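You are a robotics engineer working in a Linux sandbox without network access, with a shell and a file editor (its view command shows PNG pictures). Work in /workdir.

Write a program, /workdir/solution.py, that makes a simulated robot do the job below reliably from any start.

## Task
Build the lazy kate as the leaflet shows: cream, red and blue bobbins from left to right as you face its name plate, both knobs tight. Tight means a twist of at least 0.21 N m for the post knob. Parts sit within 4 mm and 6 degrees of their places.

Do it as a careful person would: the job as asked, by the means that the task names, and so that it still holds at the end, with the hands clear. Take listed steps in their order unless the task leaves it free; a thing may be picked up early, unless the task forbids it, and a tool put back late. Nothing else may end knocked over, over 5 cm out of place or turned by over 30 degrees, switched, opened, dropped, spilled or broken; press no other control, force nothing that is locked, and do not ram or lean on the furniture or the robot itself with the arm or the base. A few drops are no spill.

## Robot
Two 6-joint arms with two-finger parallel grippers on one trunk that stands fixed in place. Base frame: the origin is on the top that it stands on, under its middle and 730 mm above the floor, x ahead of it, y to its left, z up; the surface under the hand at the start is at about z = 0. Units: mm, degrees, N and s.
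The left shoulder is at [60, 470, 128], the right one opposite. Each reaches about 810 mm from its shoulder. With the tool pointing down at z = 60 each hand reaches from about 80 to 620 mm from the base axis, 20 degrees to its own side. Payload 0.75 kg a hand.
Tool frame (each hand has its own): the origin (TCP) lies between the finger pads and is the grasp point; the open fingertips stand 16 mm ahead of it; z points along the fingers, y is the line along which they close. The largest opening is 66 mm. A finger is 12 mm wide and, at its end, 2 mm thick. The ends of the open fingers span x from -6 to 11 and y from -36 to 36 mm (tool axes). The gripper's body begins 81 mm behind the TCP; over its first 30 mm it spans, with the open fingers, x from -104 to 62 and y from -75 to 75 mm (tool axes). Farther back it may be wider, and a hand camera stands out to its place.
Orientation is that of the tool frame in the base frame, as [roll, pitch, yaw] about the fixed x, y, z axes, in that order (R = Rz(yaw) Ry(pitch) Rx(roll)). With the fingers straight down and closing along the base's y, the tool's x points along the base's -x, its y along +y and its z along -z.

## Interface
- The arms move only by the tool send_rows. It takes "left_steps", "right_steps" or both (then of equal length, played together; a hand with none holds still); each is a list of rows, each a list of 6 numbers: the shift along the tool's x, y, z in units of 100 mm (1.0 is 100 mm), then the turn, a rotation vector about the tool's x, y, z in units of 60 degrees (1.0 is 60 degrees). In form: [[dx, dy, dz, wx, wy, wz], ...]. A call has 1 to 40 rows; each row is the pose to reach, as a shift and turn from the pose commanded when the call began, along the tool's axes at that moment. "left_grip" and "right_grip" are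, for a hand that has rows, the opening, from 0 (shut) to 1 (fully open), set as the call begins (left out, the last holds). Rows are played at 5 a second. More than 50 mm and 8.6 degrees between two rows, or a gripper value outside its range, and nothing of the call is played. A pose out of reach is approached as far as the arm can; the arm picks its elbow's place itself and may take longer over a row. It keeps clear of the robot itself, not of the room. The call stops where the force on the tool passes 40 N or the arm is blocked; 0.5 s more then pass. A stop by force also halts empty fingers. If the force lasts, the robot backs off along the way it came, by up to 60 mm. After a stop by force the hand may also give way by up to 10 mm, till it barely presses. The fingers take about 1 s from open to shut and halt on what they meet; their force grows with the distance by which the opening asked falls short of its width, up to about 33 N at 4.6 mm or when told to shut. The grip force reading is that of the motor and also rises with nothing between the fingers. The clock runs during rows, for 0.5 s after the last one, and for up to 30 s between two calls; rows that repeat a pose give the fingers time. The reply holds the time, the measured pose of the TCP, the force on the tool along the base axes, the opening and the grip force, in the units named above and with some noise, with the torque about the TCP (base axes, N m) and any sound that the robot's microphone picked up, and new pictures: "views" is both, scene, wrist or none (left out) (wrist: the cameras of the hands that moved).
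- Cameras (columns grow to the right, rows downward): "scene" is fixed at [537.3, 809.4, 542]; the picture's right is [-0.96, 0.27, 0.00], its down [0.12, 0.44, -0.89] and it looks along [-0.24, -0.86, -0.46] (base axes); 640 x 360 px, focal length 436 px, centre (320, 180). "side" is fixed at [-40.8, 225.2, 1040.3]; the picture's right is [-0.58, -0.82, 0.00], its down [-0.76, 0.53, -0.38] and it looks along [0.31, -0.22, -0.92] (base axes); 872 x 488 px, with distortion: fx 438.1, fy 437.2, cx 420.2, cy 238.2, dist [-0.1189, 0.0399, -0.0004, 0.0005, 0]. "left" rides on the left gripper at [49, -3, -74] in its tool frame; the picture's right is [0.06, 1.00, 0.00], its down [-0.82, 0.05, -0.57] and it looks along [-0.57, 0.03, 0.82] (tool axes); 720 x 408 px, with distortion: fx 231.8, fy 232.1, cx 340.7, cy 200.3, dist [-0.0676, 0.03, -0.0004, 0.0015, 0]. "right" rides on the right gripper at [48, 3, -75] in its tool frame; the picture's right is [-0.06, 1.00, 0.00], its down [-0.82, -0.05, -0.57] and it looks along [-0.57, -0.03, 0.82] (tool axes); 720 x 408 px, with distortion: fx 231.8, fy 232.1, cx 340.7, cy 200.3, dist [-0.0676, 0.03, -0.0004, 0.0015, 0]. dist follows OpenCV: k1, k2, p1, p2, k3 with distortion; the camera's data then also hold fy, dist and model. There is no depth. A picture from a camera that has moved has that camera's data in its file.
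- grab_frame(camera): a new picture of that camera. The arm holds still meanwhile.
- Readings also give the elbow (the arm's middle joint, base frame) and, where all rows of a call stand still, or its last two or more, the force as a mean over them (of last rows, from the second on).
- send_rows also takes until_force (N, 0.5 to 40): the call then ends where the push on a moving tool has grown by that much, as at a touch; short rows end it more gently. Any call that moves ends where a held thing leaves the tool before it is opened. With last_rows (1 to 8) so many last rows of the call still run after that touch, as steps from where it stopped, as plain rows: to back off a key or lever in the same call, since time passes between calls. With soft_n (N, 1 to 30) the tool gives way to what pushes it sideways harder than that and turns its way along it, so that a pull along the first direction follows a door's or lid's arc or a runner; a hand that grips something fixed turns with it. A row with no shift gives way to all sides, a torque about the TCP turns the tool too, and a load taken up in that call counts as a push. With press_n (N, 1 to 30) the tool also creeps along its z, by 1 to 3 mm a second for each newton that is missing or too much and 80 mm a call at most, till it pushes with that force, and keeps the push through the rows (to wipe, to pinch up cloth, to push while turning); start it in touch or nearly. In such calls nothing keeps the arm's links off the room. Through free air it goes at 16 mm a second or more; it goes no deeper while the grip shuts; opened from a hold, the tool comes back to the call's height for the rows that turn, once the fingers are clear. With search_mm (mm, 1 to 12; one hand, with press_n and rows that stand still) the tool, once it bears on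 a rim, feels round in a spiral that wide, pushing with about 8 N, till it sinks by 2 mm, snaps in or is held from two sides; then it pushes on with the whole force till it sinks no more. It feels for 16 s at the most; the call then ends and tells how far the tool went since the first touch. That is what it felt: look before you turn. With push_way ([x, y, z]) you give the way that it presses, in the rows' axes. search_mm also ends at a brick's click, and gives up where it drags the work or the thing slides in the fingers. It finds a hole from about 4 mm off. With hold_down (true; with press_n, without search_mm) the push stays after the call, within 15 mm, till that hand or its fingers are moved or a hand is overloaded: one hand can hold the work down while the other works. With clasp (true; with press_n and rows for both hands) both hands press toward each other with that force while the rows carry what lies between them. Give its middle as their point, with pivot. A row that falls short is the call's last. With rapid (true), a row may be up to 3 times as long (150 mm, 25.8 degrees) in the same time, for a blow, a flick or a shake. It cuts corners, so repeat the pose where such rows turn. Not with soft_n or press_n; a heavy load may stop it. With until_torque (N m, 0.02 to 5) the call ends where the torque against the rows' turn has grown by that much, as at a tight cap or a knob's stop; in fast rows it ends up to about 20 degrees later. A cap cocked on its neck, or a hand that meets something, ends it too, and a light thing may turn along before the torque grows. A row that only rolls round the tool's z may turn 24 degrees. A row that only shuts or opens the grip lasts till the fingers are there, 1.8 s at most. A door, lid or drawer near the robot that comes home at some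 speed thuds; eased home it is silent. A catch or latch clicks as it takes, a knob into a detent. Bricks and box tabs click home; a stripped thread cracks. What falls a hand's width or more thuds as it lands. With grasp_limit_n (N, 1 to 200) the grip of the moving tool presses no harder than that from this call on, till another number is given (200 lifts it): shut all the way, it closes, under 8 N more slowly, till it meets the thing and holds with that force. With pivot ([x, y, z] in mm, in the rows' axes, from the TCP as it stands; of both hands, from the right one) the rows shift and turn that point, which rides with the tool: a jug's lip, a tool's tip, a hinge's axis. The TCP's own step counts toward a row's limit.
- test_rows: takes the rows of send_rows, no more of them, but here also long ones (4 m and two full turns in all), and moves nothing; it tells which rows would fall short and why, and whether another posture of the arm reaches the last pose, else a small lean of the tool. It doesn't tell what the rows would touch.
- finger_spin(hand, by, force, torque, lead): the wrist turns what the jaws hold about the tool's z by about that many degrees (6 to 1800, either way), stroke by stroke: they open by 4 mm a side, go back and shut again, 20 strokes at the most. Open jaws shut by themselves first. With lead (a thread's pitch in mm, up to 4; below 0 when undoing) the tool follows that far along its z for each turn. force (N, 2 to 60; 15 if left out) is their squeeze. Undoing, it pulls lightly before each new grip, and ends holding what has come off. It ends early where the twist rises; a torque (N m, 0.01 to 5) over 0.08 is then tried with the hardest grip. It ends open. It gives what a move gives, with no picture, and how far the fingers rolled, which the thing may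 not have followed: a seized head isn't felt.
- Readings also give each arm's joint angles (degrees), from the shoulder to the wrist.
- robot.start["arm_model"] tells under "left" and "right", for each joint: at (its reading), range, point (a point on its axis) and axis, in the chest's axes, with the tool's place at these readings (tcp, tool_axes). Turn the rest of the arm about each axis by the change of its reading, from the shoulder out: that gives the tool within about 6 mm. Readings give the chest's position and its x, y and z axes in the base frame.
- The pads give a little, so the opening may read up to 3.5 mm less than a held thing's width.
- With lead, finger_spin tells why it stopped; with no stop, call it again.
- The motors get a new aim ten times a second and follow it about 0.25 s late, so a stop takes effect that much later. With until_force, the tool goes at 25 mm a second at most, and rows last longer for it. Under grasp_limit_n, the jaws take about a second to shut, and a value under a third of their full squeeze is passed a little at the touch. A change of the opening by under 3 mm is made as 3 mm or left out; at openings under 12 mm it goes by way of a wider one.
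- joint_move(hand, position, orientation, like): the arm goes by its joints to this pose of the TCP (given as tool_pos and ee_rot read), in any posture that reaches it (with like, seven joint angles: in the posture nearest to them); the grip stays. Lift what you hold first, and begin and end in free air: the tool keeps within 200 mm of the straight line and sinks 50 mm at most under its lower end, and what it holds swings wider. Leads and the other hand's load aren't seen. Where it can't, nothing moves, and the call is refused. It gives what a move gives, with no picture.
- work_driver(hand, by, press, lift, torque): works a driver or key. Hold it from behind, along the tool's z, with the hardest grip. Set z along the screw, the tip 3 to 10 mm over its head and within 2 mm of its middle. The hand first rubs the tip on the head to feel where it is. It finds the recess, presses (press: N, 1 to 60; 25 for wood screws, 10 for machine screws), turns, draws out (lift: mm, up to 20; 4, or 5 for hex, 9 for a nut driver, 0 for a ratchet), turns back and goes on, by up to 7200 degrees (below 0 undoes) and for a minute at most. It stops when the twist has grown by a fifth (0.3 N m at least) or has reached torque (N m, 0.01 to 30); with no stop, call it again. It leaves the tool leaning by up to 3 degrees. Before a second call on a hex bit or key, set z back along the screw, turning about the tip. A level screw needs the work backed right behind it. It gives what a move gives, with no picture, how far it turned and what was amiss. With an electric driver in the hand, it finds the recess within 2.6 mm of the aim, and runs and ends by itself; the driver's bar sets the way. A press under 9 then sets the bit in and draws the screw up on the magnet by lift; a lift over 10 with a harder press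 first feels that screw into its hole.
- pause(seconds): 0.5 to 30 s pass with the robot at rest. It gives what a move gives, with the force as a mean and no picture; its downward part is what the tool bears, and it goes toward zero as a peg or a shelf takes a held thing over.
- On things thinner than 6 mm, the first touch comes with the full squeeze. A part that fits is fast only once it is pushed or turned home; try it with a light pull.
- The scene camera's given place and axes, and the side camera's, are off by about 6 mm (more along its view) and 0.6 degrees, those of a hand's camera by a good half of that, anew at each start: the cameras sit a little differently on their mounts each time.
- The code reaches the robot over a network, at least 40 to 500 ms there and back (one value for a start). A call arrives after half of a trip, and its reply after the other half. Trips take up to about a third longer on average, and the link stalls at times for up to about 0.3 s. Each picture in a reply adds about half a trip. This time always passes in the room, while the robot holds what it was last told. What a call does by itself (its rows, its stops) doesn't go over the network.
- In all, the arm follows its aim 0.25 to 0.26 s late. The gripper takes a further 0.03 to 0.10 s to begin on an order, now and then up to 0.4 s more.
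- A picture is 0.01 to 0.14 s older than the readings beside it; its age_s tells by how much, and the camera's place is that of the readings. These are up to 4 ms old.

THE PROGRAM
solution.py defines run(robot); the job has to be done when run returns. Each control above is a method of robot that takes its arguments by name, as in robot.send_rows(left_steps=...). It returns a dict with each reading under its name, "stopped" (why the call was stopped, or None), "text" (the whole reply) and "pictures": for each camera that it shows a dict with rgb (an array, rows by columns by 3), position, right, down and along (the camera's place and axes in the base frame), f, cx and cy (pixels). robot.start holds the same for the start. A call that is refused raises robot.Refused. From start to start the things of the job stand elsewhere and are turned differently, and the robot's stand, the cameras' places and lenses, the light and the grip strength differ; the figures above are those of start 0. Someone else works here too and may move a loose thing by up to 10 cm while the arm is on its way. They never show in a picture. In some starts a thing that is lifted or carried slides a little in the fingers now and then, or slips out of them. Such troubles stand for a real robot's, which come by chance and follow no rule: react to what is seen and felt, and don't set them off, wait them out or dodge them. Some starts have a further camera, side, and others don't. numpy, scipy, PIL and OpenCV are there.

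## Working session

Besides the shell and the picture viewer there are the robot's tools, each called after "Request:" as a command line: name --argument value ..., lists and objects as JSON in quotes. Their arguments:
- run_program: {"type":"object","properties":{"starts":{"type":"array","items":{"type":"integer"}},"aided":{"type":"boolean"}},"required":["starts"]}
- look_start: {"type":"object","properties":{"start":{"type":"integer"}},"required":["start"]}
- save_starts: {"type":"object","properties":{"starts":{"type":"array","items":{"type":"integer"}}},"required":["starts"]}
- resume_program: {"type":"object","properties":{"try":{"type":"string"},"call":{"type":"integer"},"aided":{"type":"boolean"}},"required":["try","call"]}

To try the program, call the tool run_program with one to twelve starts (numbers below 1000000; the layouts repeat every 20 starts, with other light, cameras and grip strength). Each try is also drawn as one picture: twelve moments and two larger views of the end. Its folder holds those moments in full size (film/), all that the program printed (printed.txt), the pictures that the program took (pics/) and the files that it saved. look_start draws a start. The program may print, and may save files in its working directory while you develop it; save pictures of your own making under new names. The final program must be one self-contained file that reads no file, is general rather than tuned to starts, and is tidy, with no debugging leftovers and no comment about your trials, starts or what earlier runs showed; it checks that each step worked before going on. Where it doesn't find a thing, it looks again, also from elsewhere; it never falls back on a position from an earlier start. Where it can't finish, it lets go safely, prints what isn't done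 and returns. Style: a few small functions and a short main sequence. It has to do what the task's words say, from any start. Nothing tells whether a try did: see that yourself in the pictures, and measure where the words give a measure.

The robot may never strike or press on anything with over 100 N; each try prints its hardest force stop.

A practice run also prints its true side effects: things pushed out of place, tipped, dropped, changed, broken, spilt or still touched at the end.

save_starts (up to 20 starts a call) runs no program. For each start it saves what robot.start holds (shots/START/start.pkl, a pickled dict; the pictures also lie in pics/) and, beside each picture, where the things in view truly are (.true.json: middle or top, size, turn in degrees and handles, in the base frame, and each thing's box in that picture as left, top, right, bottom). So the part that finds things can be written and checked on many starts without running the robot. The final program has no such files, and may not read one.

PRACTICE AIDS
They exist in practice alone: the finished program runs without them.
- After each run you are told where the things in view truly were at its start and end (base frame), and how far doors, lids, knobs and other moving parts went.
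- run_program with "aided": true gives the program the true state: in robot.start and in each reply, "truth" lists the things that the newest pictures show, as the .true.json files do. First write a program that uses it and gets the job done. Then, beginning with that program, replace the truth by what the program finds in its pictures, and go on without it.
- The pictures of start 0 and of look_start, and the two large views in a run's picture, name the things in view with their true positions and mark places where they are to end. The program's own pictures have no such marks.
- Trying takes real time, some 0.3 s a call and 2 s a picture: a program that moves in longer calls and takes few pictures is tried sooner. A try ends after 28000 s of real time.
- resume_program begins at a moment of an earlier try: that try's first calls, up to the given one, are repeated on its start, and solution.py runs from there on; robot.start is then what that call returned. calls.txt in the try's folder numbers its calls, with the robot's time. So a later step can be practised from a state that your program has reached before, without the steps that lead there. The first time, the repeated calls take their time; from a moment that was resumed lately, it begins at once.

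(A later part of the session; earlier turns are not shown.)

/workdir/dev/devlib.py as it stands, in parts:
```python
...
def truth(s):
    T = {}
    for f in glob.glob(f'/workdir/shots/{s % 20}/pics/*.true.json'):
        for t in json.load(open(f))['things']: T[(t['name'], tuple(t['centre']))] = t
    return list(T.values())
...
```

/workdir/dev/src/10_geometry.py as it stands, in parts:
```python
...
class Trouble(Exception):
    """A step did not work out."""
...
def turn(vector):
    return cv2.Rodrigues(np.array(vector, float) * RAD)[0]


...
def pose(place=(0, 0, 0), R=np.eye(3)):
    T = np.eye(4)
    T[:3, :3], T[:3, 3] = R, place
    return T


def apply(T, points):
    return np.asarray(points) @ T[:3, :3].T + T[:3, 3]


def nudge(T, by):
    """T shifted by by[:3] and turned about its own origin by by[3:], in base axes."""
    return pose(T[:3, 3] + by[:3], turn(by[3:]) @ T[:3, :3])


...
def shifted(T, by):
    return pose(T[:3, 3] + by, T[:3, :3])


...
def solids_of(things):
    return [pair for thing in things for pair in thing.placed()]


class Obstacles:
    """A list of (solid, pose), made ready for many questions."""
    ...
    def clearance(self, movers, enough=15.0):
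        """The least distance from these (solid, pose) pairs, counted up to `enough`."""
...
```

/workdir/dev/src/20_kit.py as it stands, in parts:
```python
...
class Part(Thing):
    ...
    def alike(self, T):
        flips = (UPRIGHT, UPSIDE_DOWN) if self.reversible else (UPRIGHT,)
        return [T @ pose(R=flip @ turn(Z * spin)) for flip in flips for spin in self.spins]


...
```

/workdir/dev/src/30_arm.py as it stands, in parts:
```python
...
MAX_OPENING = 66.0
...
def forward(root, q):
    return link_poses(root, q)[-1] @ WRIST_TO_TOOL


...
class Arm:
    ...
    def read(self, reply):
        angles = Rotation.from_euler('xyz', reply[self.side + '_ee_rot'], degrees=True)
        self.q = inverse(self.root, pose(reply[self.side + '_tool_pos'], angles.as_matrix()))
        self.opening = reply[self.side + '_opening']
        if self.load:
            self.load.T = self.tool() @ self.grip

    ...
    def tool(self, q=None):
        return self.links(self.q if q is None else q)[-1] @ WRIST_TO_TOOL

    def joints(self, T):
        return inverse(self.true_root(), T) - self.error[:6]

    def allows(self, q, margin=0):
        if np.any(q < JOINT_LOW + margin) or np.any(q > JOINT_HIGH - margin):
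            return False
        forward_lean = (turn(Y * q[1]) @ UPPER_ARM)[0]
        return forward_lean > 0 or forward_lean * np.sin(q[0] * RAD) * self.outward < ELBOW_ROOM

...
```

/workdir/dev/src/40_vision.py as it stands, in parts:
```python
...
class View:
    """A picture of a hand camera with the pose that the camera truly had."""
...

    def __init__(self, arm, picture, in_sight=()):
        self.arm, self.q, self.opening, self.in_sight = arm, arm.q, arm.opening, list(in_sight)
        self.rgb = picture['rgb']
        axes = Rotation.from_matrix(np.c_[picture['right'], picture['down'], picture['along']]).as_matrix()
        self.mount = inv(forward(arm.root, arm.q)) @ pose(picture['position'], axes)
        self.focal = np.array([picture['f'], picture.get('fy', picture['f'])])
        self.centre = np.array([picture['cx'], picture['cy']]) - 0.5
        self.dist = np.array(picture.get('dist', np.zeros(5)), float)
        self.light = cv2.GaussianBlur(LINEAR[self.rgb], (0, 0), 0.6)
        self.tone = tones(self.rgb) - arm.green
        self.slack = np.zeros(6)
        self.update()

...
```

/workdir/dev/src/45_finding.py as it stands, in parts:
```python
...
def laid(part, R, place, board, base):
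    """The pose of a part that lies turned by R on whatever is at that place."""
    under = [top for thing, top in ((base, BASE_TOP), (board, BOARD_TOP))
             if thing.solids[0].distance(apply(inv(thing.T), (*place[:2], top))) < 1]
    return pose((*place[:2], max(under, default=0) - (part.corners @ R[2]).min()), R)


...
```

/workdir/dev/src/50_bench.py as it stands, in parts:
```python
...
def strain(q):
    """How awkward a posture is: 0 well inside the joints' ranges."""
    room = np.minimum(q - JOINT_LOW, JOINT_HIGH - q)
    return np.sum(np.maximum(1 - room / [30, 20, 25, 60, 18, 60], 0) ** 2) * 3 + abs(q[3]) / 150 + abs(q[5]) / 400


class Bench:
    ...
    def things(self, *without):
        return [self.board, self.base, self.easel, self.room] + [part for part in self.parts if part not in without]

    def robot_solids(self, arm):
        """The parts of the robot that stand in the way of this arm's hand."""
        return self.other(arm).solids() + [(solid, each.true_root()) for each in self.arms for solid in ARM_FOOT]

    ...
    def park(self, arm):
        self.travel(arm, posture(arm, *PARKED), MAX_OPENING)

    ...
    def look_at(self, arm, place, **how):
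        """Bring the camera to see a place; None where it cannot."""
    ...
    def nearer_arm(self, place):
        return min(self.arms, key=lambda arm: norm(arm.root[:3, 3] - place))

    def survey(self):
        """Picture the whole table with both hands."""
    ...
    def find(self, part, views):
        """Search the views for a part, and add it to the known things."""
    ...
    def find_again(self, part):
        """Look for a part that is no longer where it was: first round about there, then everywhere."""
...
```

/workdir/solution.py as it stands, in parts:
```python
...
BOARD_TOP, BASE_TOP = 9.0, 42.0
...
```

```bash
cd /workdir/dev; cat src/45_finding.py src/50_bench.py; cat t2.py t8.py
```

```text
# ---------------------------------------------------------------- finding the parts

SURE = 0.45     # the support at which a part counts as seen


def nearest_views(views, place, things, count=5):
    clear = [view for view in views if view.sees(place[None], things)[0]]
    return sorted(clear, key=lambda view: norm(view.eye - place))[:count]


def try_pose(views, part, T, others, spread=(10, 10, 3, 10, 10, 15), reaches=(14, 9, 6, 4, 3, 2)):
    """Fit the part from a guess.  Gives how well the views bear it out, and the fitted pose."""
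    part.T = T
    adjust(views, others + [part], {part: spread}, reaches)
    share, count = support(views, part, others + [part])
    return share * min(count / 30, 1), part.T


def laid(part, R, place, board, base):
    """The pose of a part that lies turned by R on whatever is at that place."""
    under = [top for thing, top in ((base, BASE_TOP), (board, BOARD_TOP))
             if thing.solids[0].distance(apply(inv(thing.T), (*place[:2], top))) < 1]
    return pose((*place[:2], max(under, default=0) - (part.corners @ R[2]).min()), R)


def try_lying(views, part, R, place, others, reaches):
    """Fit a part that lies loose; a fit that floats or sinks into something counts for less."""
    share, T = try_pose(views, part, laid(part, R, place, *others[:2]), others, (10, 10, 2, 6, 6, 15), reaches)
    air = Obstacles(solids_of(others)).clearance(part.placed(), 25)
    return share / (1 + (air / 7) ** 2) * (1 + 0.05 * np.abs(T[2, :3]).max() ** 8), T


def best_pose(views, part, R, place, others):
    """The best fit near a place, among the ways in which the part may lie there."""
    near = nearest_views(views, place, others)
    share, T = try_lying(near, part, R, place, others, (14, 9, 6, 4, 3, 2))
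    fits = [(share, T)]
    if share > 0.08:
        R = turn(Z * gap(T, pose(R=R))[5]) @ R
        fits += [try_lying(near, part, R @ turn(lean), T[:3, 3], others, (7, 5, 3, 2)) for lean in [0 * X, *part.leans]]
    return max(fits, key=lambda fit: fit[0])


def candidates(views, part, others):
    """Fits of the part to its stands or else to the patches of its colour, the best first."""
    for at in STANDS.get(part.name, ()):
        T = others[0].T @ pose(at)
        if all(norm(thing.T[:3, 3] - T[:3, 3]) > 15 for thing in others):
            fit = try_pose(nearest_views(views, T[:3, 3], others), part, T, others, (2, 2, 0.5, 1, 1, 2), (6, 4, 3, 2))
            if fit[0] > SURE:
                return [fit]
    fits = []
    for R in part.rests:
        corners = part.corners @ R.T
        half_size, height = np.maximum(np.abs(corners[:, :2]).max(0), CELL), -corners[:, 2].min()
        headings = [0] if np.ptp(half_size) < 1 else range(0, 180, 4 if half_size.max() > 60 else 15)
        for floor, count in ((BOARD_TOP - 2, 4), (BASE_TOP, 1)):
            score = colour_map(views, floor + height + min(height, 5), others, part.colour)
            for _ in range(count):
                T = best_rectangle(score, half_size, headings)
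                score[(np.abs((GRID - T[:2, 3]) @ T[:2, :2]) < half_size + 6).all(-1)] = np.median(score)
                fits.append(best_pose(views, part, T[:3, :3] @ R, T[:3, 3] + Z * (floor + height), others))
                if fits[-1][0] > 0.9:
                    return fits[-1:]
    return sorted(fits, key=lambda fit: -fit[0])


# ---------------------------------------------------------------- the bench

# Tool poses of the left hand (place, heading, tilt); the right hand's are their mirror images.
PARKED = (230, 400, 290), 0, 0
SURVEY = [((220, 440, 255), 60, -25), ((230, 130, 270), 50, -25), ((240, 110, 250), 90, -20), ((320, 200, 245), -10, 30),
          ((380, 170, 250), -20, -5), ((220, 130, 245), -90, -10), ((430, 390, 245), -100, -25), ((230, 450, 250), -90, 15)]


def posture(arm, place, heading, tilt):
    return arm.joints(pose(np.multiply(place, (1, arm.outward, 1)), pointing(heading * arm.outward, tilt)))


def strain(q):
    """How awkward a posture is: 0 well inside the joints' ranges."""
    room = np.minimum(q - JOINT_LOW, JOINT_HIGH - q)
    return np.sum(np.maximum(1 - room / [30, 20, 25, 60, 18, 60], 0) ** 2) * 3 + abs(q[3]) / 150 + abs(q[5]) / 400


class Bench:
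    """What is known of the table, and how the arms look and travel over it."""

    def __init__(self, robot):
        self.robot = robot
        self.arms = [Arm(robot, side) for side in ('left', 'right')]
        self.board, self.base, self.easel, self.room = make_board(), make_base(), make_easel(), make_room()
        self.parts, self.views = [], []

    def other(self, arm):
        return self.arms[1 - self.arms.index(arm)]

    def things(self, *without):
        return [self.board, self.base, self.easel, self.room] + [part for part in self.parts if part not in without]

    def robot_solids(self, arm):
        """The parts of the robot that stand in the way of this arm's hand."""
        return self.other(arm).solids() + [(solid, each.true_root()) for each in self.arms for solid in ARM_FOOT]

    def obstacles(self, arm, *without):
        return solids_of(self.things(arm.load, *without)) + self.robot_solids(arm)

    def look(self, arm):
        picture = self.robot.grab_frame(camera=arm.side)['pictures'][arm.side]
        return View(arm, picture, self.robot_solids(arm) + arm.solids()[-2:])

    def route(self, arm, goal, opening):
        """Postures to pass through on a free way to the goal."""
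        obstacles, ends = Obstacles(self.obstacles(arm)), (arm.q, goal)

        def room(q):
            load = arm.load.placed(arm.tool(q) @ arm.grip) if arm.load else []
            return obstacles.clearance(arm.solids(q, opening) + load, 20) if arm.allows(q, -7) else -99

        def free(a, b):
            steps = int(max(np.abs(b - a).max() / 4, norm(gap(arm.tool(a), arm.tool(b))[:3]) / 12)) + 2
            return all(room(q) > min(19, *(r - 1 + 0.15 * norm(arm.tool(q)[:3, 3] - p) for r, p in tight))
                       for q in np.linspace(a, b, steps))

        def ways_out(q):
            T = arm.tool(q)
            lifted = [arm.joints(shifted(T @ pose(-Z * back), Z * up)) for up in (35, 80, 140, 210) for back in (0, 50)]
            return [q] + [p for p in lifted + [q - [0, lean, 0, 0, 0, 0] for lean in (12, 25)] if free(q, p)]

        tight = [(room(q), arm.tool(q)[:3, 3]) for q in ends]
        if free(*ends):
            return [goal]
        pairs = sorted(itertools.product(*map(ways_out, ends)), key=lambda pair: norm(np.subtract(pair, ends)))
        for between in ([], [posture(arm, *PARKED)], [posture(arm, (300, 200, 380), -30, 20)]):
            for first, last in pairs:
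                stops = [first, *between, last]
                if all(free(a, b) for a, b in zip(stops, stops[1:])):
                    return stops + [goal]
        raise Trouble('no free way for the %s arm' % arm.side)

    def travel(self, arm, goal, opening=None):
        widest = arm.opening if opening is None else max(opening, arm.opening)
        for stop in self.route(arm, goal, widest):
            if np.abs(stop - arm.q).max() > 2:
                arm.follow(np.linspace(arm.q, stop, 9)[1:], opening=opening)
        if opening is not None and abs(arm.opening - opening) > 3:
            arm.set_opening(opening)

    def park(self, arm):
        self.travel(arm, posture(arm, *PARKED), MAX_OPENING)

    def viewpoints(self, arm, place, subject=(), keep_clear=(), unlike=(), slopes=(25, 45, 70)):
        """Postures from which the arm's camera sees a place, the best first.

        Nearness counts, and a line of sight across those from the eyes in `unlike`.
        """
        ranked = []
        for reach, slope, heading in itertools.product((150, 190, 240, 310, 400), slopes, range(0, 360, 15)):
            ray, R = pointing(heading, 90 - slope)[:, 2], pointing(heading, 76 - slope)
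            q = arm.joints(pose(place - ray * reach - R @ CAMERA, R))
            if arm.allows(q, 3):
                across = min((norm(np.cross(ray, place - eye)) / norm(place - eye) for eye in unlike), default=1)
                ranked.append((reach / 100 + strain(q) - 3 * min(across, 0.9), q, place - ray * reach))
        obstacles = Obstacles(self.obstacles(arm) + list(keep_clear))
        points = place + 7 * np.array([X, -X, Y, -Y, Z])
        screens = self.obstacles(arm, *subject)
        for _, q, eye in sorted(ranked, key=lambda entry: entry[0]):
            if not hidden(eye, points, screens).any() and obstacles.clearance(arm.solids(q, MAX_OPENING), 20) > 18:
                yield q

    def look_at(self, arm, place, **how):
        """Bring the camera to see a place; None where it cannot."""
        for q in itertools.islice(self.viewpoints(arm, place, **how), 3):
            try:
                self.travel(arm, q, MAX_OPENING)
            except Trouble:
                continue
            return self.look(arm)

    def nearer_arm(self, place):
        return min(self.arms, key=lambda arm: norm(arm.root[:3, 3] - place))

    def survey(self):
        """Picture the whole table with both hands."""
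        self.views = []
        for arm in self.arms:
            arm.follow(np.linspace(arm.q, posture(arm, *PARKED), 9)[1:], opening=MAX_OPENING)
        for arm in self.arms:
            shots = []
            for spot in SURVEY + [PARKED]:
                arm.follow(np.linspace(arm.q, posture(arm, *spot), 9)[1:])
                if spot is not PARKED:
                    shots.append((arm.q, self.robot.grab_frame(camera=arm.side)['pictures'][arm.side]))
            arm.green = board_green([picture for _, picture in shots])
            self.views += [View(arm, picture, self.robot_solids(arm) + arm.solids(q)[-2:], q) for q, picture in shots]

    def calibrate(self):
        for _ in range(2):
            self.survey()
            if calibrate(self.views, self.arms, self.board, self.base) > SURE:
                self.easel.T = self.board.T
                return
        raise Trouble('the kit board and the base are not where the cameras can make them out')

    def closer_look(self, part):
        """Check a doubtful find from nearby, and tell how well it holds up."""
        place, arm, views = part.T[:3, 3], self.nearer_arm(part.T[:3, 3]), []
        self.park(self.other(arm))
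        for _ in range(2):
            views += filter(None, [self.look_at(arm, place, subject=[part], unlike=[v.eye for v in views], slopes=(50, 70))])
        share, part.T = best_pose(views, part, level(part), place, self.things(part))
        part.views = views
        return share

    def find(self, part, views):
        """Search the views for a part, and add it to the known things."""
        self.parts = [each for each in self.parts if each is not part]
        fits = candidates(views, part, self.things())
        self.parts.append(part)
        for share, part.T in fits[:3]:
            part.views = views
            if share > SURE or (share > 0.2 and self.closer_look(part) > SURE):
                part.straighten()
                return True
        self.parts.remove(part)
        return False

    def find_again(self, part):
        """Look for a part that is no longer where it was: first round about there, then everywhere."""
        place = np.r_[part.T[:2, 3], 30]
        arm, views = self.nearer_arm(place), []
        self.parts = [each for each in self.parts if each is not part]
        self.park(arm)


from devlib import *
import time
exec(source(45))
def survey_of(run, n=8):
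    L = load(run); robot = Fake(L[0][2]); arms = [Arm(robot, s) for s in ('left', 'right')]; views = []
    for a, b in (arms, arms[::-1]):
        R = [r for n_, kw, r in L[1:] if a.side in (r.get('pictures') or {})][:n]
        pics = [dict(r['pictures'][a.side], rgb=rgb(r['pictures'][a.side])) for r in R]
        a.green = board_green(pics)
        for r, p in zip(R, pics): a.read(r); b.read(r); views.append(View(a, p, b.solids()))
    return L, arms, views
def cached(run):
    L, arms, views = survey_of(run); board, base = make_board(), make_base()
    board.T, base.T, E, S = pickle.load(open(f'/tmp/cal_{run}.pkl', 'rb'))
    for a, e in zip(arms, E): a.error = e
    for v, s in zip(views, S): v.slack = s; v.update()
    return L, arms, views, board, base
if __name__ == '__main__':
  for run in sys.argv[1:]:
    L, arms, views = survey_of(run)
    board, base = make_board(), make_base(); t = time.time()
    print(run, '%.2f' % calibrate(views, arms, board, base), board.T[:2, 3], gap(base.T, board.T)[[0, 1, 5]], np.std([v.slack for v in views], 0))
    print('   ', arms[0].error.round(1), '\n   ', arms[1].error.round(1))
    pickle.dump((board.T, base.T, [a.error for a in arms], [v.slack for v in views]), open(f'/tmp/cal_{run}.pkl', 'wb'))
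  sheet([draw(v, [board, base])[:260] for v in views[:8]], 2, scale=0.9)
from t2 import *
FIX = Thing('robot', [turned([(125, 0), (125, 120)], step=8), turned([(70, 120), (70, 900)], step=12)])
for run in sys.argv[1:]:
    L, arms, views, board, base = cached(run); t0 = time.time()
    easel = make_easel(); easel.T = board.T
    for v in views: v.in_sight += v.arm.solids(v.q)[-2:] + [(s, a.true_root()) for a in arms for s in ARM_FOOT]
    tr = truth(int(run.split('start')[1])); tb = [t for t in tr if 'kit board' in t['name']][0]; off = board.T[:3, 3] - np.r_[tb['centre'][:2], 0]
    things = [board, base, easel, make_room()]; out = []
    for p in [Post(), Post(), Rod(), Rod(), Rod(), Bobbin('red'), Bobbin('blue'), Bobbin('cream'), Rail(), Whorl(), Whorl(), Whorl(), Knob(), Knob()]:
        F = candidates(views, p, things); p.T = F[0][1]; p.straighten(); things.append(p); ok = F[0][0] > SURE
        rec = [f[0] for f in F if f is F[0] or min(norm(apply(inv(board.T), f[1][:3, 3]) + np.r_[tb['centre'][:2], 0] - t['centre']) for t in tr if t['name'].split()[-1] == p.name.split()[-1]) > 15]
        c = [t for t in tr if t['name'].split()[-1] == p.name.split()[-1] and (p.name[-6:] != 'bobbin' or p.colour in t['name'])]
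        P = (inv(board.T) @ p.T)[:3, 3] + np.r_[tb['centre'][:2], 0]
        t = min(c, key=lambda t: norm(t['centre'] - P)); e = P - t['centre']; tilt = np.degrees(np.arccos(p.T[2, 2]))
        out.append('%s%s %.2f/%.2f e%.0f t%.0f/%d' % (p.name[:4], '' if ok else '!!', rec[0], (rec + [0])[1], norm(e), tilt, t['tilt']))
    print(run[4:], '%.0fs' % (time.time() - t0), ' | '.join(out))
```

View /workdir/start0/pics/000_side.png

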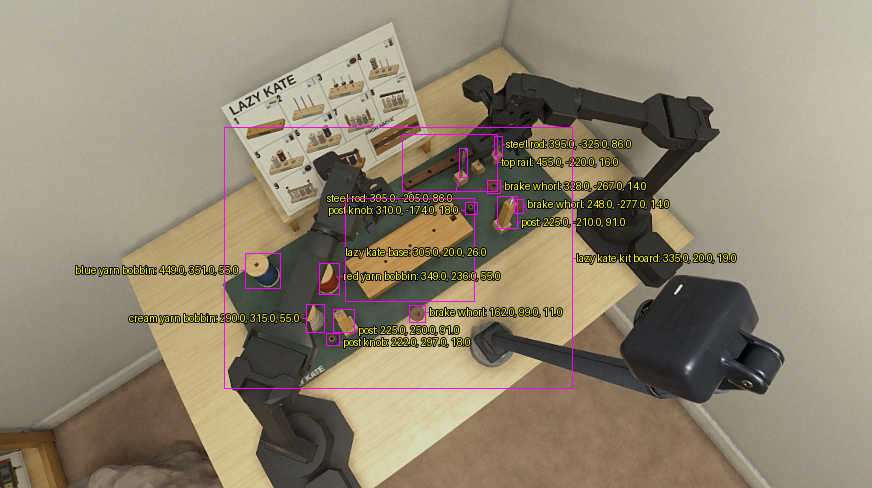

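View /workdir/start0/pics/000_scene.png

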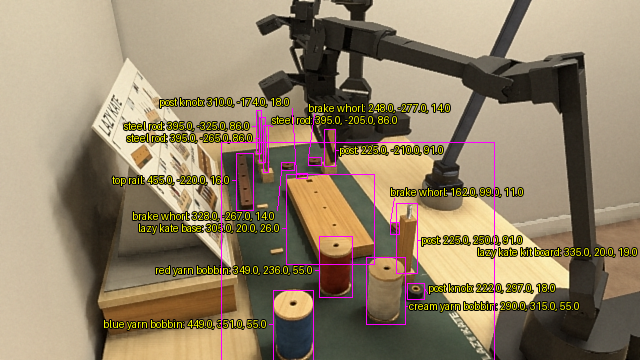

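```bash
cd /workdir/dev; cat e3.py common.py | head -120; python3 - <<'E'
from devlib import *
for s in (0,1,4):
    print('L',s)
    for t in truth(s): print('  ',t['name'], t['centre'], t.get('size'), t.get('turn'), t.get('tilt'), [k for k in t if k not in ('name','centre','size','turn','tilt','box')])
E
```

```text
SURVEY = [(260,330,270,0,-20),(330,360,260,0,-8),(390,300,260,-20,0),(370,160,250,20,0),(290,120,240,20,-15),(220,180,250,40,-12),(290,200,250,85,5),(300,300,250,-60,0)]
def spot(arm, x, y, z, h, t): return pose((x, y * arm.outward, z), pointing(-h * arm.outward, t))
def survey(robot):
    arms = [Arm(robot, s) for s in ('left', 'right')]; views = []
    for a in arms: a.follow([a.joints(spot(a, 250, 330, 290, 0, 0))])
    for a in arms:
        shots = []
        for s in SURVEY:
            q = a.joints(spot(a, *s))
            if not a.allows(q): print('no', s, q); continue
            shots.append(a.follow([q], views='wrist'))
        a.green = board_green([r['pictures'][a.side] for r in shots])
        for r in shots: a.read(r); views.append(View(a, r['pictures'][a.side]))
        a.follow([a.joints(spot(a, 250, 330, 290, 0, 0))])
    board, base = make_board(), make_base()
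    print('support', calibrate(views, arms, board, base), board.T[:3, 3])
    robot.note(errors=[a.error for a in arms], board=board.T, base=base.T, greens=[a.green for a in arms])
    return arms, views, board, base
def snap(a, tag=''):
    r = a.robot.grab_frame(camera=a.side); a.robot.note(tag=tag); return r
def main(robot):
    (L, R), views, board, base = survey(robot)
    rng = np.random.default_rng(0)
    B = base.T[:3, 3]
    # settle tests
    T0 = pose(B + (0, 0, 200), pointing(55, 40))
    R.follow([R.joints(T0)])
    for k in range(10):
        T = shifted(T0, rng.normal(0, 2.5, 3)); out = []
        for i in range(4):
            R.send([R.aim_for(R.joints(T))] * 2); robot.note(goal=R.joints(T), aim=R.aim)
            m = gap(T, R.tool()); out.append(norm(m[:3]))
        print('settle', np.array(out), m)
    # look at the right gripper from the left hand
    for h, t in ((0, 0), (90, 0), (90, 45)):
        R.follow([R.joints(pose(B + (0, -60, 200), pointing(h, t)))])
        L.follow([L.joints(pose(B + (0, 230, 270), pointing(-90, 70)))], views='wrist')
    L.follow([L.joints(spot(L, 250, 330, 290, 0, 0))])
    # press on the base
    T = pose(B + (0, -36, 42 + 18 + 30), pointing(50, 40))
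    R.follow([R.joints(shifted(T, Z * 100))], opening=0); R.move(T); R.settle(T)
    R.move(shifted(T, -Z * 27), pace=5)
    A0 = forward(R.root, R.aim)
    for d in (3, 6, 9, 12, 16, 20, 25, 30, 20, 10, 0, -10):
        r = R.send([inverse(R.root, shifted(A0, -Z * d))] * 3); robot.note(aim=R.aim)
        print('press', d, R.tool()[:3, 3] - B, R.force, r['stopped'])
        if r['stopped']: break
    R.move(shifted(T, Z * 130), opening=66)
    # rod
    at = apply(board.T, (60, -225, 0))
    G = pose(at + Z * 135, pointing(10, 40)); G = G @ pose((-4, 0, -4))
    R.follow([R.joints(shifted(G, Z * 90))]); R.move(G @ pose(-Z * 40), opening=30); R.move(G, pace=8); R.settle(G); snap(R, 'rod open')
    r = R.send([R.aim] * 6, opening=0, views='wrist'); print(r['text'][:600])
    R.move(shifted(G, Z * 40), pace=6, views='wrist'); print(R.force, R.opening)
    R.move(shifted(G, Z * 90))
    H = pose(B + (0, 0, 135 - 9 + 42 + 12), pointing(55, 40)) @ pose((-4, 0, -4))
    R.follow([R.joints(shifted(H, Z * 40))]); R.move(H); R.settle(H); snap(R, 'rod over hole')
    L.follow([L.joints(pose(B + (0, 110, 130), pointing(-90, 40)))], views='wrist')
    R.move(shifted(H, -Z * 10), pace=3); R.settle(shifted(H, -Z * 10)); snap(R); snap(L)
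    for d in (16, 24, 32, 40):
        r = R.move(shifted(H, -Z * d), pace=3); print('insert', d, gap(R.tool(), H), R.force, r['stopped'])
    snap(R); snap(L)
    R.send([R.aim] * 5, opening=30); R.move(R.tool() @ pose(-Z * 50), views='wrist'); snap(L)
    R.move(shifted(R.tool(), Z * 50)); R.follow([R.joints(spot(R, 250, 330, 290, 0, 0))], opening=66)
    # post
    L.move(shifted(L.tool(), Z * 120))
    at = apply(board.T, (-110, 230, 0))
    G = pose(at + Z * 130, pointing(-90, 30)) @ pose((-4, 0, -4))
    L.follow([L.joints(shifted(G, Z * 100))]); L.move(G @ pose(-Z * 50), opening=45); L.move(G, pace=8); L.settle(G); snap(L, 'post open')
    L.send([L.aim] * 6, opening=0, views='wrist'); L.move(shifted(G, Z * 70), pace=6, views='wrist'); print(L.force, L.opening)
    H = pose(B + (0, 132, 130 - 11 + 42 + 12), pointing(-90, 30)) @ pose((-4, 0, -4))
    L.move(shifted(H, Z * 25)); L.move(H); L.settle(H); snap(L, 'post over hole')
    R.follow([R.joints(pose(B + (-90, 40, 200), pointing(50, 30)))]); R.move(pose(B + (-70, 60, 120), pointing(50, 45)), views='wrist')
    for d in (10, 16, 24, 32, 40):
        r = L.move(shifted(H, -Z * d), pace=3); print('insert', d, gap(L.tool(), H), L.force, r['stopped'])
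    snap(L); snap(R)
    L.send([L.aim] * 5, opening=45); L.move(L.tool() @ pose(-Z * 50), views='wrist'); snap(R)
SURVEY = [(260,330,270,0,-20),(330,360,260,0,-8),(390,300,260,-20,0),(370,160,250,20,0),(290,120,240,20,-15),(220,180,250,40,-12),(290,200,250,85,5),(300,300,250,-60,0)]
def spot(arm, x, y, z, h, t): return pose((x, y * arm.outward, z), pointing(-h * arm.outward, t))
def survey(robot):
    arms = [Arm(robot, s) for s in ('left', 'right')]; views = []
    for a in arms: a.follow([a.joints(spot(a, 250, 330, 290, 0, 0))])
    for a in arms:
        shots = []
        for s in SURVEY:
            q = a.joints(spot(a, *s))
            if not a.allows(q): print('no', s, q); continue
            shots.append(a.follow([q], views='wrist'))
        a.green = board_green([r['pictures'][a.side] for r in shots])
        for r in shots: a.read(r); views.append(View(a, r['pictures'][a.side]))
        a.follow([a.joints(spot(a, 250, 330, 290, 0, 0))])
    board, base = make_board(), make_base()
    print('support', calibrate(views, arms, board, base), board.T[:3, 3])
    robot.note(errors=[a.error for a in arms], board=board.T, base=base.T, greens=[a.green for a in arms])
    return arms, views, board, base
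def snap(a, tag=''):
    r = a.robot.grab_frame(camera=a.side); a.robot.note(tag=tag); return r
L 0
   steel rod [395.0, -205.0, 86.0] [8.0, 8.0, 154.0] None 0 ['yaw', 'foot_top_z']
   brake whorl [162.0, 99.0, 11.0] [36.0, 34.0, 10.0] None 22 ['yaw', 'foot_top_z']
   cream yarn bobbin [290.0, 315.0, 55.0] [55.0, 55.0, 92.0] None 0 ['yaw', 'foot_top_z']
   steel rod [395.0, -265.0, 86.0] [8.0, 8.0, 154.0] None 0 ['yaw', 'foot_top_z']
   brake whorl [248.0, -277.0, 14.0] [36.0, 34.0, 10.0] None 0 ['yaw', 'foot_top_z']
   red yarn bobbin [349.0, 236.0, 55.0] [55.0, 55.0, 92.0] None 0 ['yaw', 'foot_top_z']
   steel rod [395.0, -325.0, 86.0] [8.0, 8.0, 154.0] None 0 ['yaw', 'foot_top_z']
   brake whorl [328.0, -267.0, 14.0] [36.0, 34.0, 10.0] None 0 ['yaw', 'foot_top_z']
   blue yarn bobbin [449.0, 351.0, 55.0] [55.0, 55.0, 92.0] None 0 ['yaw', 'foot_top_z']
   post [225.0, 250.0, 91.0] [22.0, 22.0, 159.0] None 0 ['yaw', 'foot_top_z']
   post [225.0, -210.0, 91.0] [22.0, 22.0, 159.0] None 0 ['yaw', 'foot_top_z']
   top rail [455.0, -220.0, 16.0] [300.0, 26.0, 14.0] None 0 ['yaw', 'foot_top_z']
   post knob [222.0, 297.0, 18.0] [28.0, 28.0, 18.0] None 0 ['yaw', 'foot_top_z']
   post knob [310.0, -174.0, 18.0] [28.0, 28.0, 18.0] None 0 ['yaw', 'foot_top_z']
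   lazy kate base [305.0, 20.0, 26.0] [310.0, 110.0, 33.0] None 0 ['yaw', 'foot_top_z']
   lazy kate kit board [335.0, 20.0, 19.0] [880.0, 330.0, 37.0] None 0 ['yaw', 'foot_top_z']
L 1
   steel rod [395.0, -205.0, 86.0] [8.0, 8.0, 154.0] None 0 ['yaw', 'foot_top_z']
   brake whorl [254.0, -312.0, 14.0] [36.0, 34.0, 10.0] None 0 ['yaw', 'foot_top_z']
   cream yarn bobbin [288.0, 343.0, 55.0] [55.0, 55.0, 92.0] None 0 ['yaw', 'foot_top_z']
   steel rod [395.0, -265.0, 86.0] [8.0, 8.0, 154.0] None 0 ['yaw', 'foot_top_z']
   brake whorl [400.0, -414.0, 14.0] [36.0, 34.0, 10.0] None 0 ['yaw', 'foot_top_z']
   red yarn bobbin [471.0, 298.0, 55.0] [55.0, 55.0, 92.0] None 0 ['yaw', 'foot_top_z']
   steel rod [395.0, -325.0, 86.0] [8.0, 8.0, 154.0] None 0 ['yaw', 'foot_top_z']
   brake whorl [482.0, -298.0, 14.0] [36.0, 34.0, 10.0] None 0 ['yaw', 'foot_top_z']
   blue yarn bobbin [329.0, 529.0, 27.0] [55.0, 55.0, 92.0] None 90 ['yaw', 'foot_top_z']
   post [225.0, 250.0, 91.0] [22.0, 22.0, 159.0] None 0 ['yaw', 'foot_top_z']
   post [225.0, -210.0, 91.0] [22.0, 22.0, 159.0] None 0 ['yaw', 'foot_top_z']
   top rail [459.0, 96.0, 16.0] [300.0, 26.0, 14.0] None 0 ['yaw', 'foot_top_z']
   post knob [196.0, 350.0, 18.0] [28.0, 28.0, 18.0] None 0 ['yaw', 'foot_top_z']
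   post knob [159.0, -198.0, 13.0] [28.0, 28.0, 18.0] None 90 ['yaw', 'foot_top_z']
   lazy kate base [305.0, 20.0, 26.0] [310.0, 110.0, 33.0] None 0 ['yaw', 'foot_top_z']
   lazy kate kit board [335.0, 20.0, 19.0] [880.0, 330.0, 37.0] None 0 ['yaw', 'foot_top_z']
L 4
   steel rod [395.0, -205.0, 86.0] [8.0, 8.0, 154.0] None 0 ['yaw', 'foot_top_z']
   brake whorl [181.0, 34.0, 14.0] [36.0, 34.0, 10.0] None 0 ['yaw', 'foot_top_z']
   cream yarn bobbin [290.0, 315.0, 55.0] [55.0, 55.0, 92.0] None 0 ['yaw', 'foot_top_z']
   steel rod [395.0, -265.0, 86.0] [8.0, 8.0, 154.0] None 0 ['yaw', 'foot_top_z']
   brake whorl [195.0, -272.0, 14.0] [36.0, 34.0, 10.0] None 0 ['yaw', 'foot_top_z']
   red yarn bobbin [331.0, 226.0, 55.0] [55.0, 55.0, 92.0] None 0 ['yaw', 'foot_top_z']
   steel rod [395.0, -325.0, 86.0] [8.0, 8.0, 154.0] None 0 ['yaw', 'foot_top_z']
   brake whorl [213.0, -112.0, 14.0] [36.0, 34.0, 10.0] None 0 ['yaw', 'foot_top_z']
   blue yarn bobbin [416.0, 363.0, 55.0] [55.0, 55.0, 92.0] None 0 ['yaw', 'foot_top_z']
   post [225.0, 250.0, 91.0] [22.0, 22.0, 159.0] None 0 ['yaw', 'foot_top_z']
   post [225.0, -210.0, 91.0] [22.0, 22.0, 159.0] None 0 ['yaw', 'foot_top_z']
   top rail [491.0, 249.0, 16.0] [300.0, 26.0, 14.0] None 0 ['yaw', 'foot_top_z']
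   post knob [201.0, 293.0, 18.0] [28.0, 28.0, 18.0] None 0 ['yaw', 'foot_top_z']
   post knob [157.0, -330.0, 13.0] [28.0, 28.0, 18.0] None 90 ['yaw', 'foot_top_z']
   lazy kate base [305.0, 20.0, 26.0] [310.0, 110.0, 33.0] None 0 ['yaw', 'foot_top_z']
   lazy kate kit board [335.0, 20.0, 19.0] [880.0, 330.0, 37.0] None 0 ['yaw', 'foot_top_z']
```

```bash
cd /workdir/dev; python3 - <<'E'
import re
def sub(f, a, b):
    s = open(f).read(); assert s.count(a) == 1, (f, a, s.count(a)); open(f, 'w').write(s.replace(a, b))
sub('src/40_vision.py', """    def __init__(self, arm, picture, in_sight=()):
        self.arm, self.q, self.opening, self.in_sight = arm, arm.q, arm.opening, list(in_sight)""",
"""    def __init__(self, arm, q, picture, in_sight):
        self.arm, self.q, self.opening, self.in_sight = arm, q, arm.opening, in_sight""")
sub('src/40_vision.py', "inv(forward(arm.root, arm.q))", "inv(forward(arm.root, q))")
sub('src/50_bench.py', "View(arm, picture, self.robot_solids(arm) + arm.solids()[-2:])", "View(arm, arm.q, picture, self.robot_solids(arm) + arm.solids()[-2:])")
sub('src/50_bench.py', "View(arm, picture, self.robot_solids(arm) + arm.solids(q)[-2:], q)", "View(arm, q, picture, self.robot_solids(arm) + arm.solids(q)[-2:])")
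sub('src/45_finding.py', "def try_lying(", '''def level(part):
    """The way of lying flat that is nearest to the part's pose."""
    longest = np.ptp(part.corners, axis=0).argmax()
    ways = [turn(Z * heading) @ R for R in part.rests for heading in range(0, 360, 6)]
    return max(ways, key=lambda R: abs(R[:, longest] @ part.T[:3, longest]))


def try_lying(''')
sub('t2.py', "View(a, p, b.solids())", "View(a, a.q, p, b.solids())")
s = open('src/50_bench.py').read()
s = s[:s.index("    def find_again")] + '''    def find_again(self, part):
        """Look for a part that is no longer where it was: first round about there, then everywhere."""
        place, views = np.r_[part.T[:2, 3], 40], []
        arm = self.nearer_arm(place)
        self.parts = [each for each in self.parts if each is not part]
        for each in sorted(self.arms, key=lambda each: -each.tool()[2, 3]):
            self.park(each)
        for _ in range(3):
            views += filter(None, [self.look_at(arm, place, unlike=[v.eye for v in views], slopes=(55, 75), nearest=240)])
        if not self.find(part, views):
            self.park(arm)
            self.survey()
            if not self.find(part, self.views):
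                raise Trouble('a %s is nowhere to be seen' % part.name)


'''
s = s.replace("unlike=(), slopes=(25, 45, 70)):", "unlike=(), slopes=(25, 45, 70), nearest=150):").replace("itertools.product((150, 190, 240, 310, 400), slopes,", "itertools.product(nearest + np.array([0, 40, 90, 160, 250]), slopes,")
open('src/50_bench.py', 'w').write(s)
E
cat > src/60_plan.py <<'E'
# ---------------------------------------------------------------- choosing grasps

HOVER = 9.0     # how far above its mouth a part is held to be measured
LIFT = 45.0

# The pose of the part while the fingers shut or open, and how wide they stand round it.
Stance = namedtuple('Stance', 'cost T opening')
Plan = namedtuple('Plan', 'cost arm grasp take leave')


def backed(T, share=1.0):
    """Where the open hand stands before it comes to a tool pose, and after it."""
    return shifted(T @ pose(-Z * 30 * share), Z * 35 * share)


class Site:
    """A place where one arm is to take or leave a part."""

    def __init__(self, bench, arm, part, options, top):
        """options are (cost, pose of the part); top is the height to which the part is lifted there."""
        self.arm, self.part, self.options, self.top = arm, part, options, top
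        placed = bench.obstacles(arm, part)
        middle = min(T[2, 3] for _, T in options)
        low = [apply(T, solid.corners)[:, 2].max() < middle for solid, T in placed]
        self.floors = Obstacles([pair for pair, is_low in zip(placed, low) if is_low])
        self.walls = Obstacles([pair for pair, is_low in zip(placed, low) if not is_low])

    def reachable(self, G):
        """The options that the arm reaches with this grasp, the easiest first."""
        found = []
        for cost, T in self.options:
            if (T @ G)[2, 2] < -0.2 and self.arm.allows(q := self.arm.joints(T @ G), 2):
                found.append((cost + strain(q), T))
        return sorted(found, key=lambda entry: entry[0])

    def room(self, tool, rise, opening):
        """The hand's least clearance on its ways in and out; fingertips may all but touch the floor."""
        least = 12.0
        for T in (tool, backed(tool, 0.4), backed(tool), shifted(tool, Z * rise / 2), shifted(tool, Z * rise)):
            q = self.arm.joints(T)
            solids = self.arm.solids(q, opening)
            if least < 2.5 or not self.arm.allows(q) or self.floors.clearance(solids[0:4:2], 1) < 0.3:
                return 0.0
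            least = self.floors.clearance([solids[1], *solids[3:]], self.walls.clearance(solids, least))
        return least

    def best(self, G, reachable, bound):
        """The cheapest stance under the bound, or None."""
        best = None
        for cost, T in reachable:
            for extra, opening in ((0, min(self.part.width + 18, MAX_OPENING)), (1, self.part.width + 8)):
                if cost + extra < bound and (room := self.room(T @ G, self.top - T[2, 3], opening)) >= 2.5:
                    total = cost + extra + ((12 - room) / 5) ** 2
                    if total < bound:
                        best, bound = Stance(total, T, opening), total
        return best


def best_plan(bench, part, goals, top, grasps):
    """The best way for either arm to bring the part to one of the goals, given as (cost, pose)."""
    tries, best = [], None
    for arm in bench.arms:
        sites = Site(bench, arm, part, part.as_gripped(), part.T[2, 3] + LIFT), Site(bench, arm, part, goals, top)
        for G, cost in grasps:
            if all(lists := [site.reachable(G) for site in sites]):
                tries.append((cost + lists[0][0][0] + lists[1][0][0], cost, arm, G, sites, lists))
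    for _, cost, arm, G, sites, lists in sorted(tries, key=lambda entry: entry[0]):
        bound = (best.cost if best else 99) - cost
        take = sites[0].best(G, lists[0], bound - lists[1][0][0])
        leave = take and sites[1].best(G, lists[1], bound - take.cost)
        if leave:
            best = Plan(cost + take.cost + leave.cost, arm, G, take, leave)
    return best


def fitting_plan(bench, part, seat):
    goals = [(drop / 25, shifted(T, Z * drop)) for T in part.alike(seat) for drop in part.drops]
    return best_plan(bench, part, goals, part.entry + HOVER, part.grasps)


def free_spots(bench, part, R):
    """Poses for the part on bare parts of the board, the roomiest and nearest first."""
    obstacles = Obstacles([pair for pair in solids_of(bench.things(part)) if pair[0] not in bench.board.solids[:2] + bench.room.solids[:1]])
    spots = []
    for x, y in itertools.product((-135, -110, -60, 0, 60, 110), range(-360, 361, 40)):
        T = laid(part, bench.board.T[:3, :3] @ R, apply(bench.board.T, (x, y, 0)), bench.board, bench.base)
        room = obstacles.clearance(part.placed(T), 60)
        if room > 12 and T[2, 3] + (part.corners @ R[2]).min() < BOARD_TOP + 1:
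            spots.append((norm(T[:2, 3] - part.T[:2, 3]) / 10 + abs(T[1, 3]) / 5 - room, T))
    return [T for _, T in sorted(spots, key=lambda spot: spot[0])]


def staging_plan(bench, part, seat):
    """A way to set the part down where and how it can be gripped better."""
    grasps, now = part.grasps + part.turning_grasps, part.T
    for R in part.stages:
        plans = []
        for spot in free_spots(bench, part, R):
            goals = [(0, turned_spot @ pose(R=spin[:3, :3])) for turned_spot in (nudge(spot, np.r_[0, 0, 0, 0, 0, h]) for h in part.stage_headings(R)) for spin in part.alike(np.eye(4))]
            plan = best_plan(bench, part, goals, spot[2, 3] + LIFT, grasps)
            if plan:
                part.T = plan.leave.T
                onward = fitting_plan(bench, part, seat) if R is UPRIGHT else plan
                part.T = now
                if onward:
                    plans.append((plan.cost + onward.cost, plan))
            if len(plans) > 2:
                break
        if plans:
            return min(plans, key=lambda entry: entry[0])[1]


E
python3 - <<'E'
from devlib import *
for s in range(20):
    T = truth(s); yb = [t for t in T if 'kit board' in t['name']][0]['centre'][1]
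    print(s, yb, ' '.join('%s%s y%s t%s' % (t['name'].split()[-1][:4], tuple(int(c) for c in t['centre']), t['yaw'], t['tilt']) for t in T if 'rail' in t['name'] or (t['tilt'] and 'rod' not in t['name'])))
E
```

```text
0 20.0 whor(162, 99, 11) y-91.0 t22 rail(455, -220, 16) y-94.0 t0
1 20.0 bobb(329, 529, 27) y-10.0 t90 rail(459, 96, 16) y84.0 t0 knob(159, -198, 13) y95.0 t90
2 20.0 rail(430, 20, 22) y-90.0 t0
3 20.0 whor(276, -426, 12) y16.0 t24 rail(463, 29, 19) y-112.0 t2
4 20.0 rail(491, 249, 16) y-89.0 t0 knob(157, -330, 13) y78.0 t90
5 70.0 rail(430, 70, 22) y-90.0 t0
6 70.0 whor(166, 10, 12) y83.0 t27 rail(506, -72, 14) y-90.0 t38
7 20.0 whor(158, -189, 10) y-76.0 t18 rail(489, 54, 16) y-95.0 t0
8 20.0 rail(409, 23, 20) y93.0 t12
9 20.0 whor(370, -423, 13) y15.0 t30 rail(464, -9, 19) y-99.0 t15
10 20.0 rail(430, 20, 22) y-90.0 t0
11 70.0 whor(326, -378, 11) y2.0 t22 rail(438, 99, 22) y-89.0 t0
12 -80.0 whor(271, -524, 13) y-145.0 t28 rail(467, -222, 16) y82.0 t0 knob(157, 325, 11) y4.0 t40
13 20.0 rail(416, -13, 20) y98.0 t2 knob(134, -107, 9) y88.0 t180
14 20.0 rail(419, 7, 22) y-100.0 t10 knob(160, -307, 11) y-1.0 t21
15 20.0 whor(324, -433, 10) y-80.0 t17 rail(428, -36, 22) y-96.0 t0
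16 70.0 whor(329, -386, 10) y77.0 t16 rail(430, 70, 22) y-90.0 t0
17 20.0 rail(486, 115, 16) y89.0 t0
18 20.0 whor(164, 19, 12) y5.0 t24 whor(362, -426, 12) y-3.0 t25 rail(430, 20, 22) y-90.0 t0
19 20.0 rail(439, 95, 22) y-85.0 t2
```

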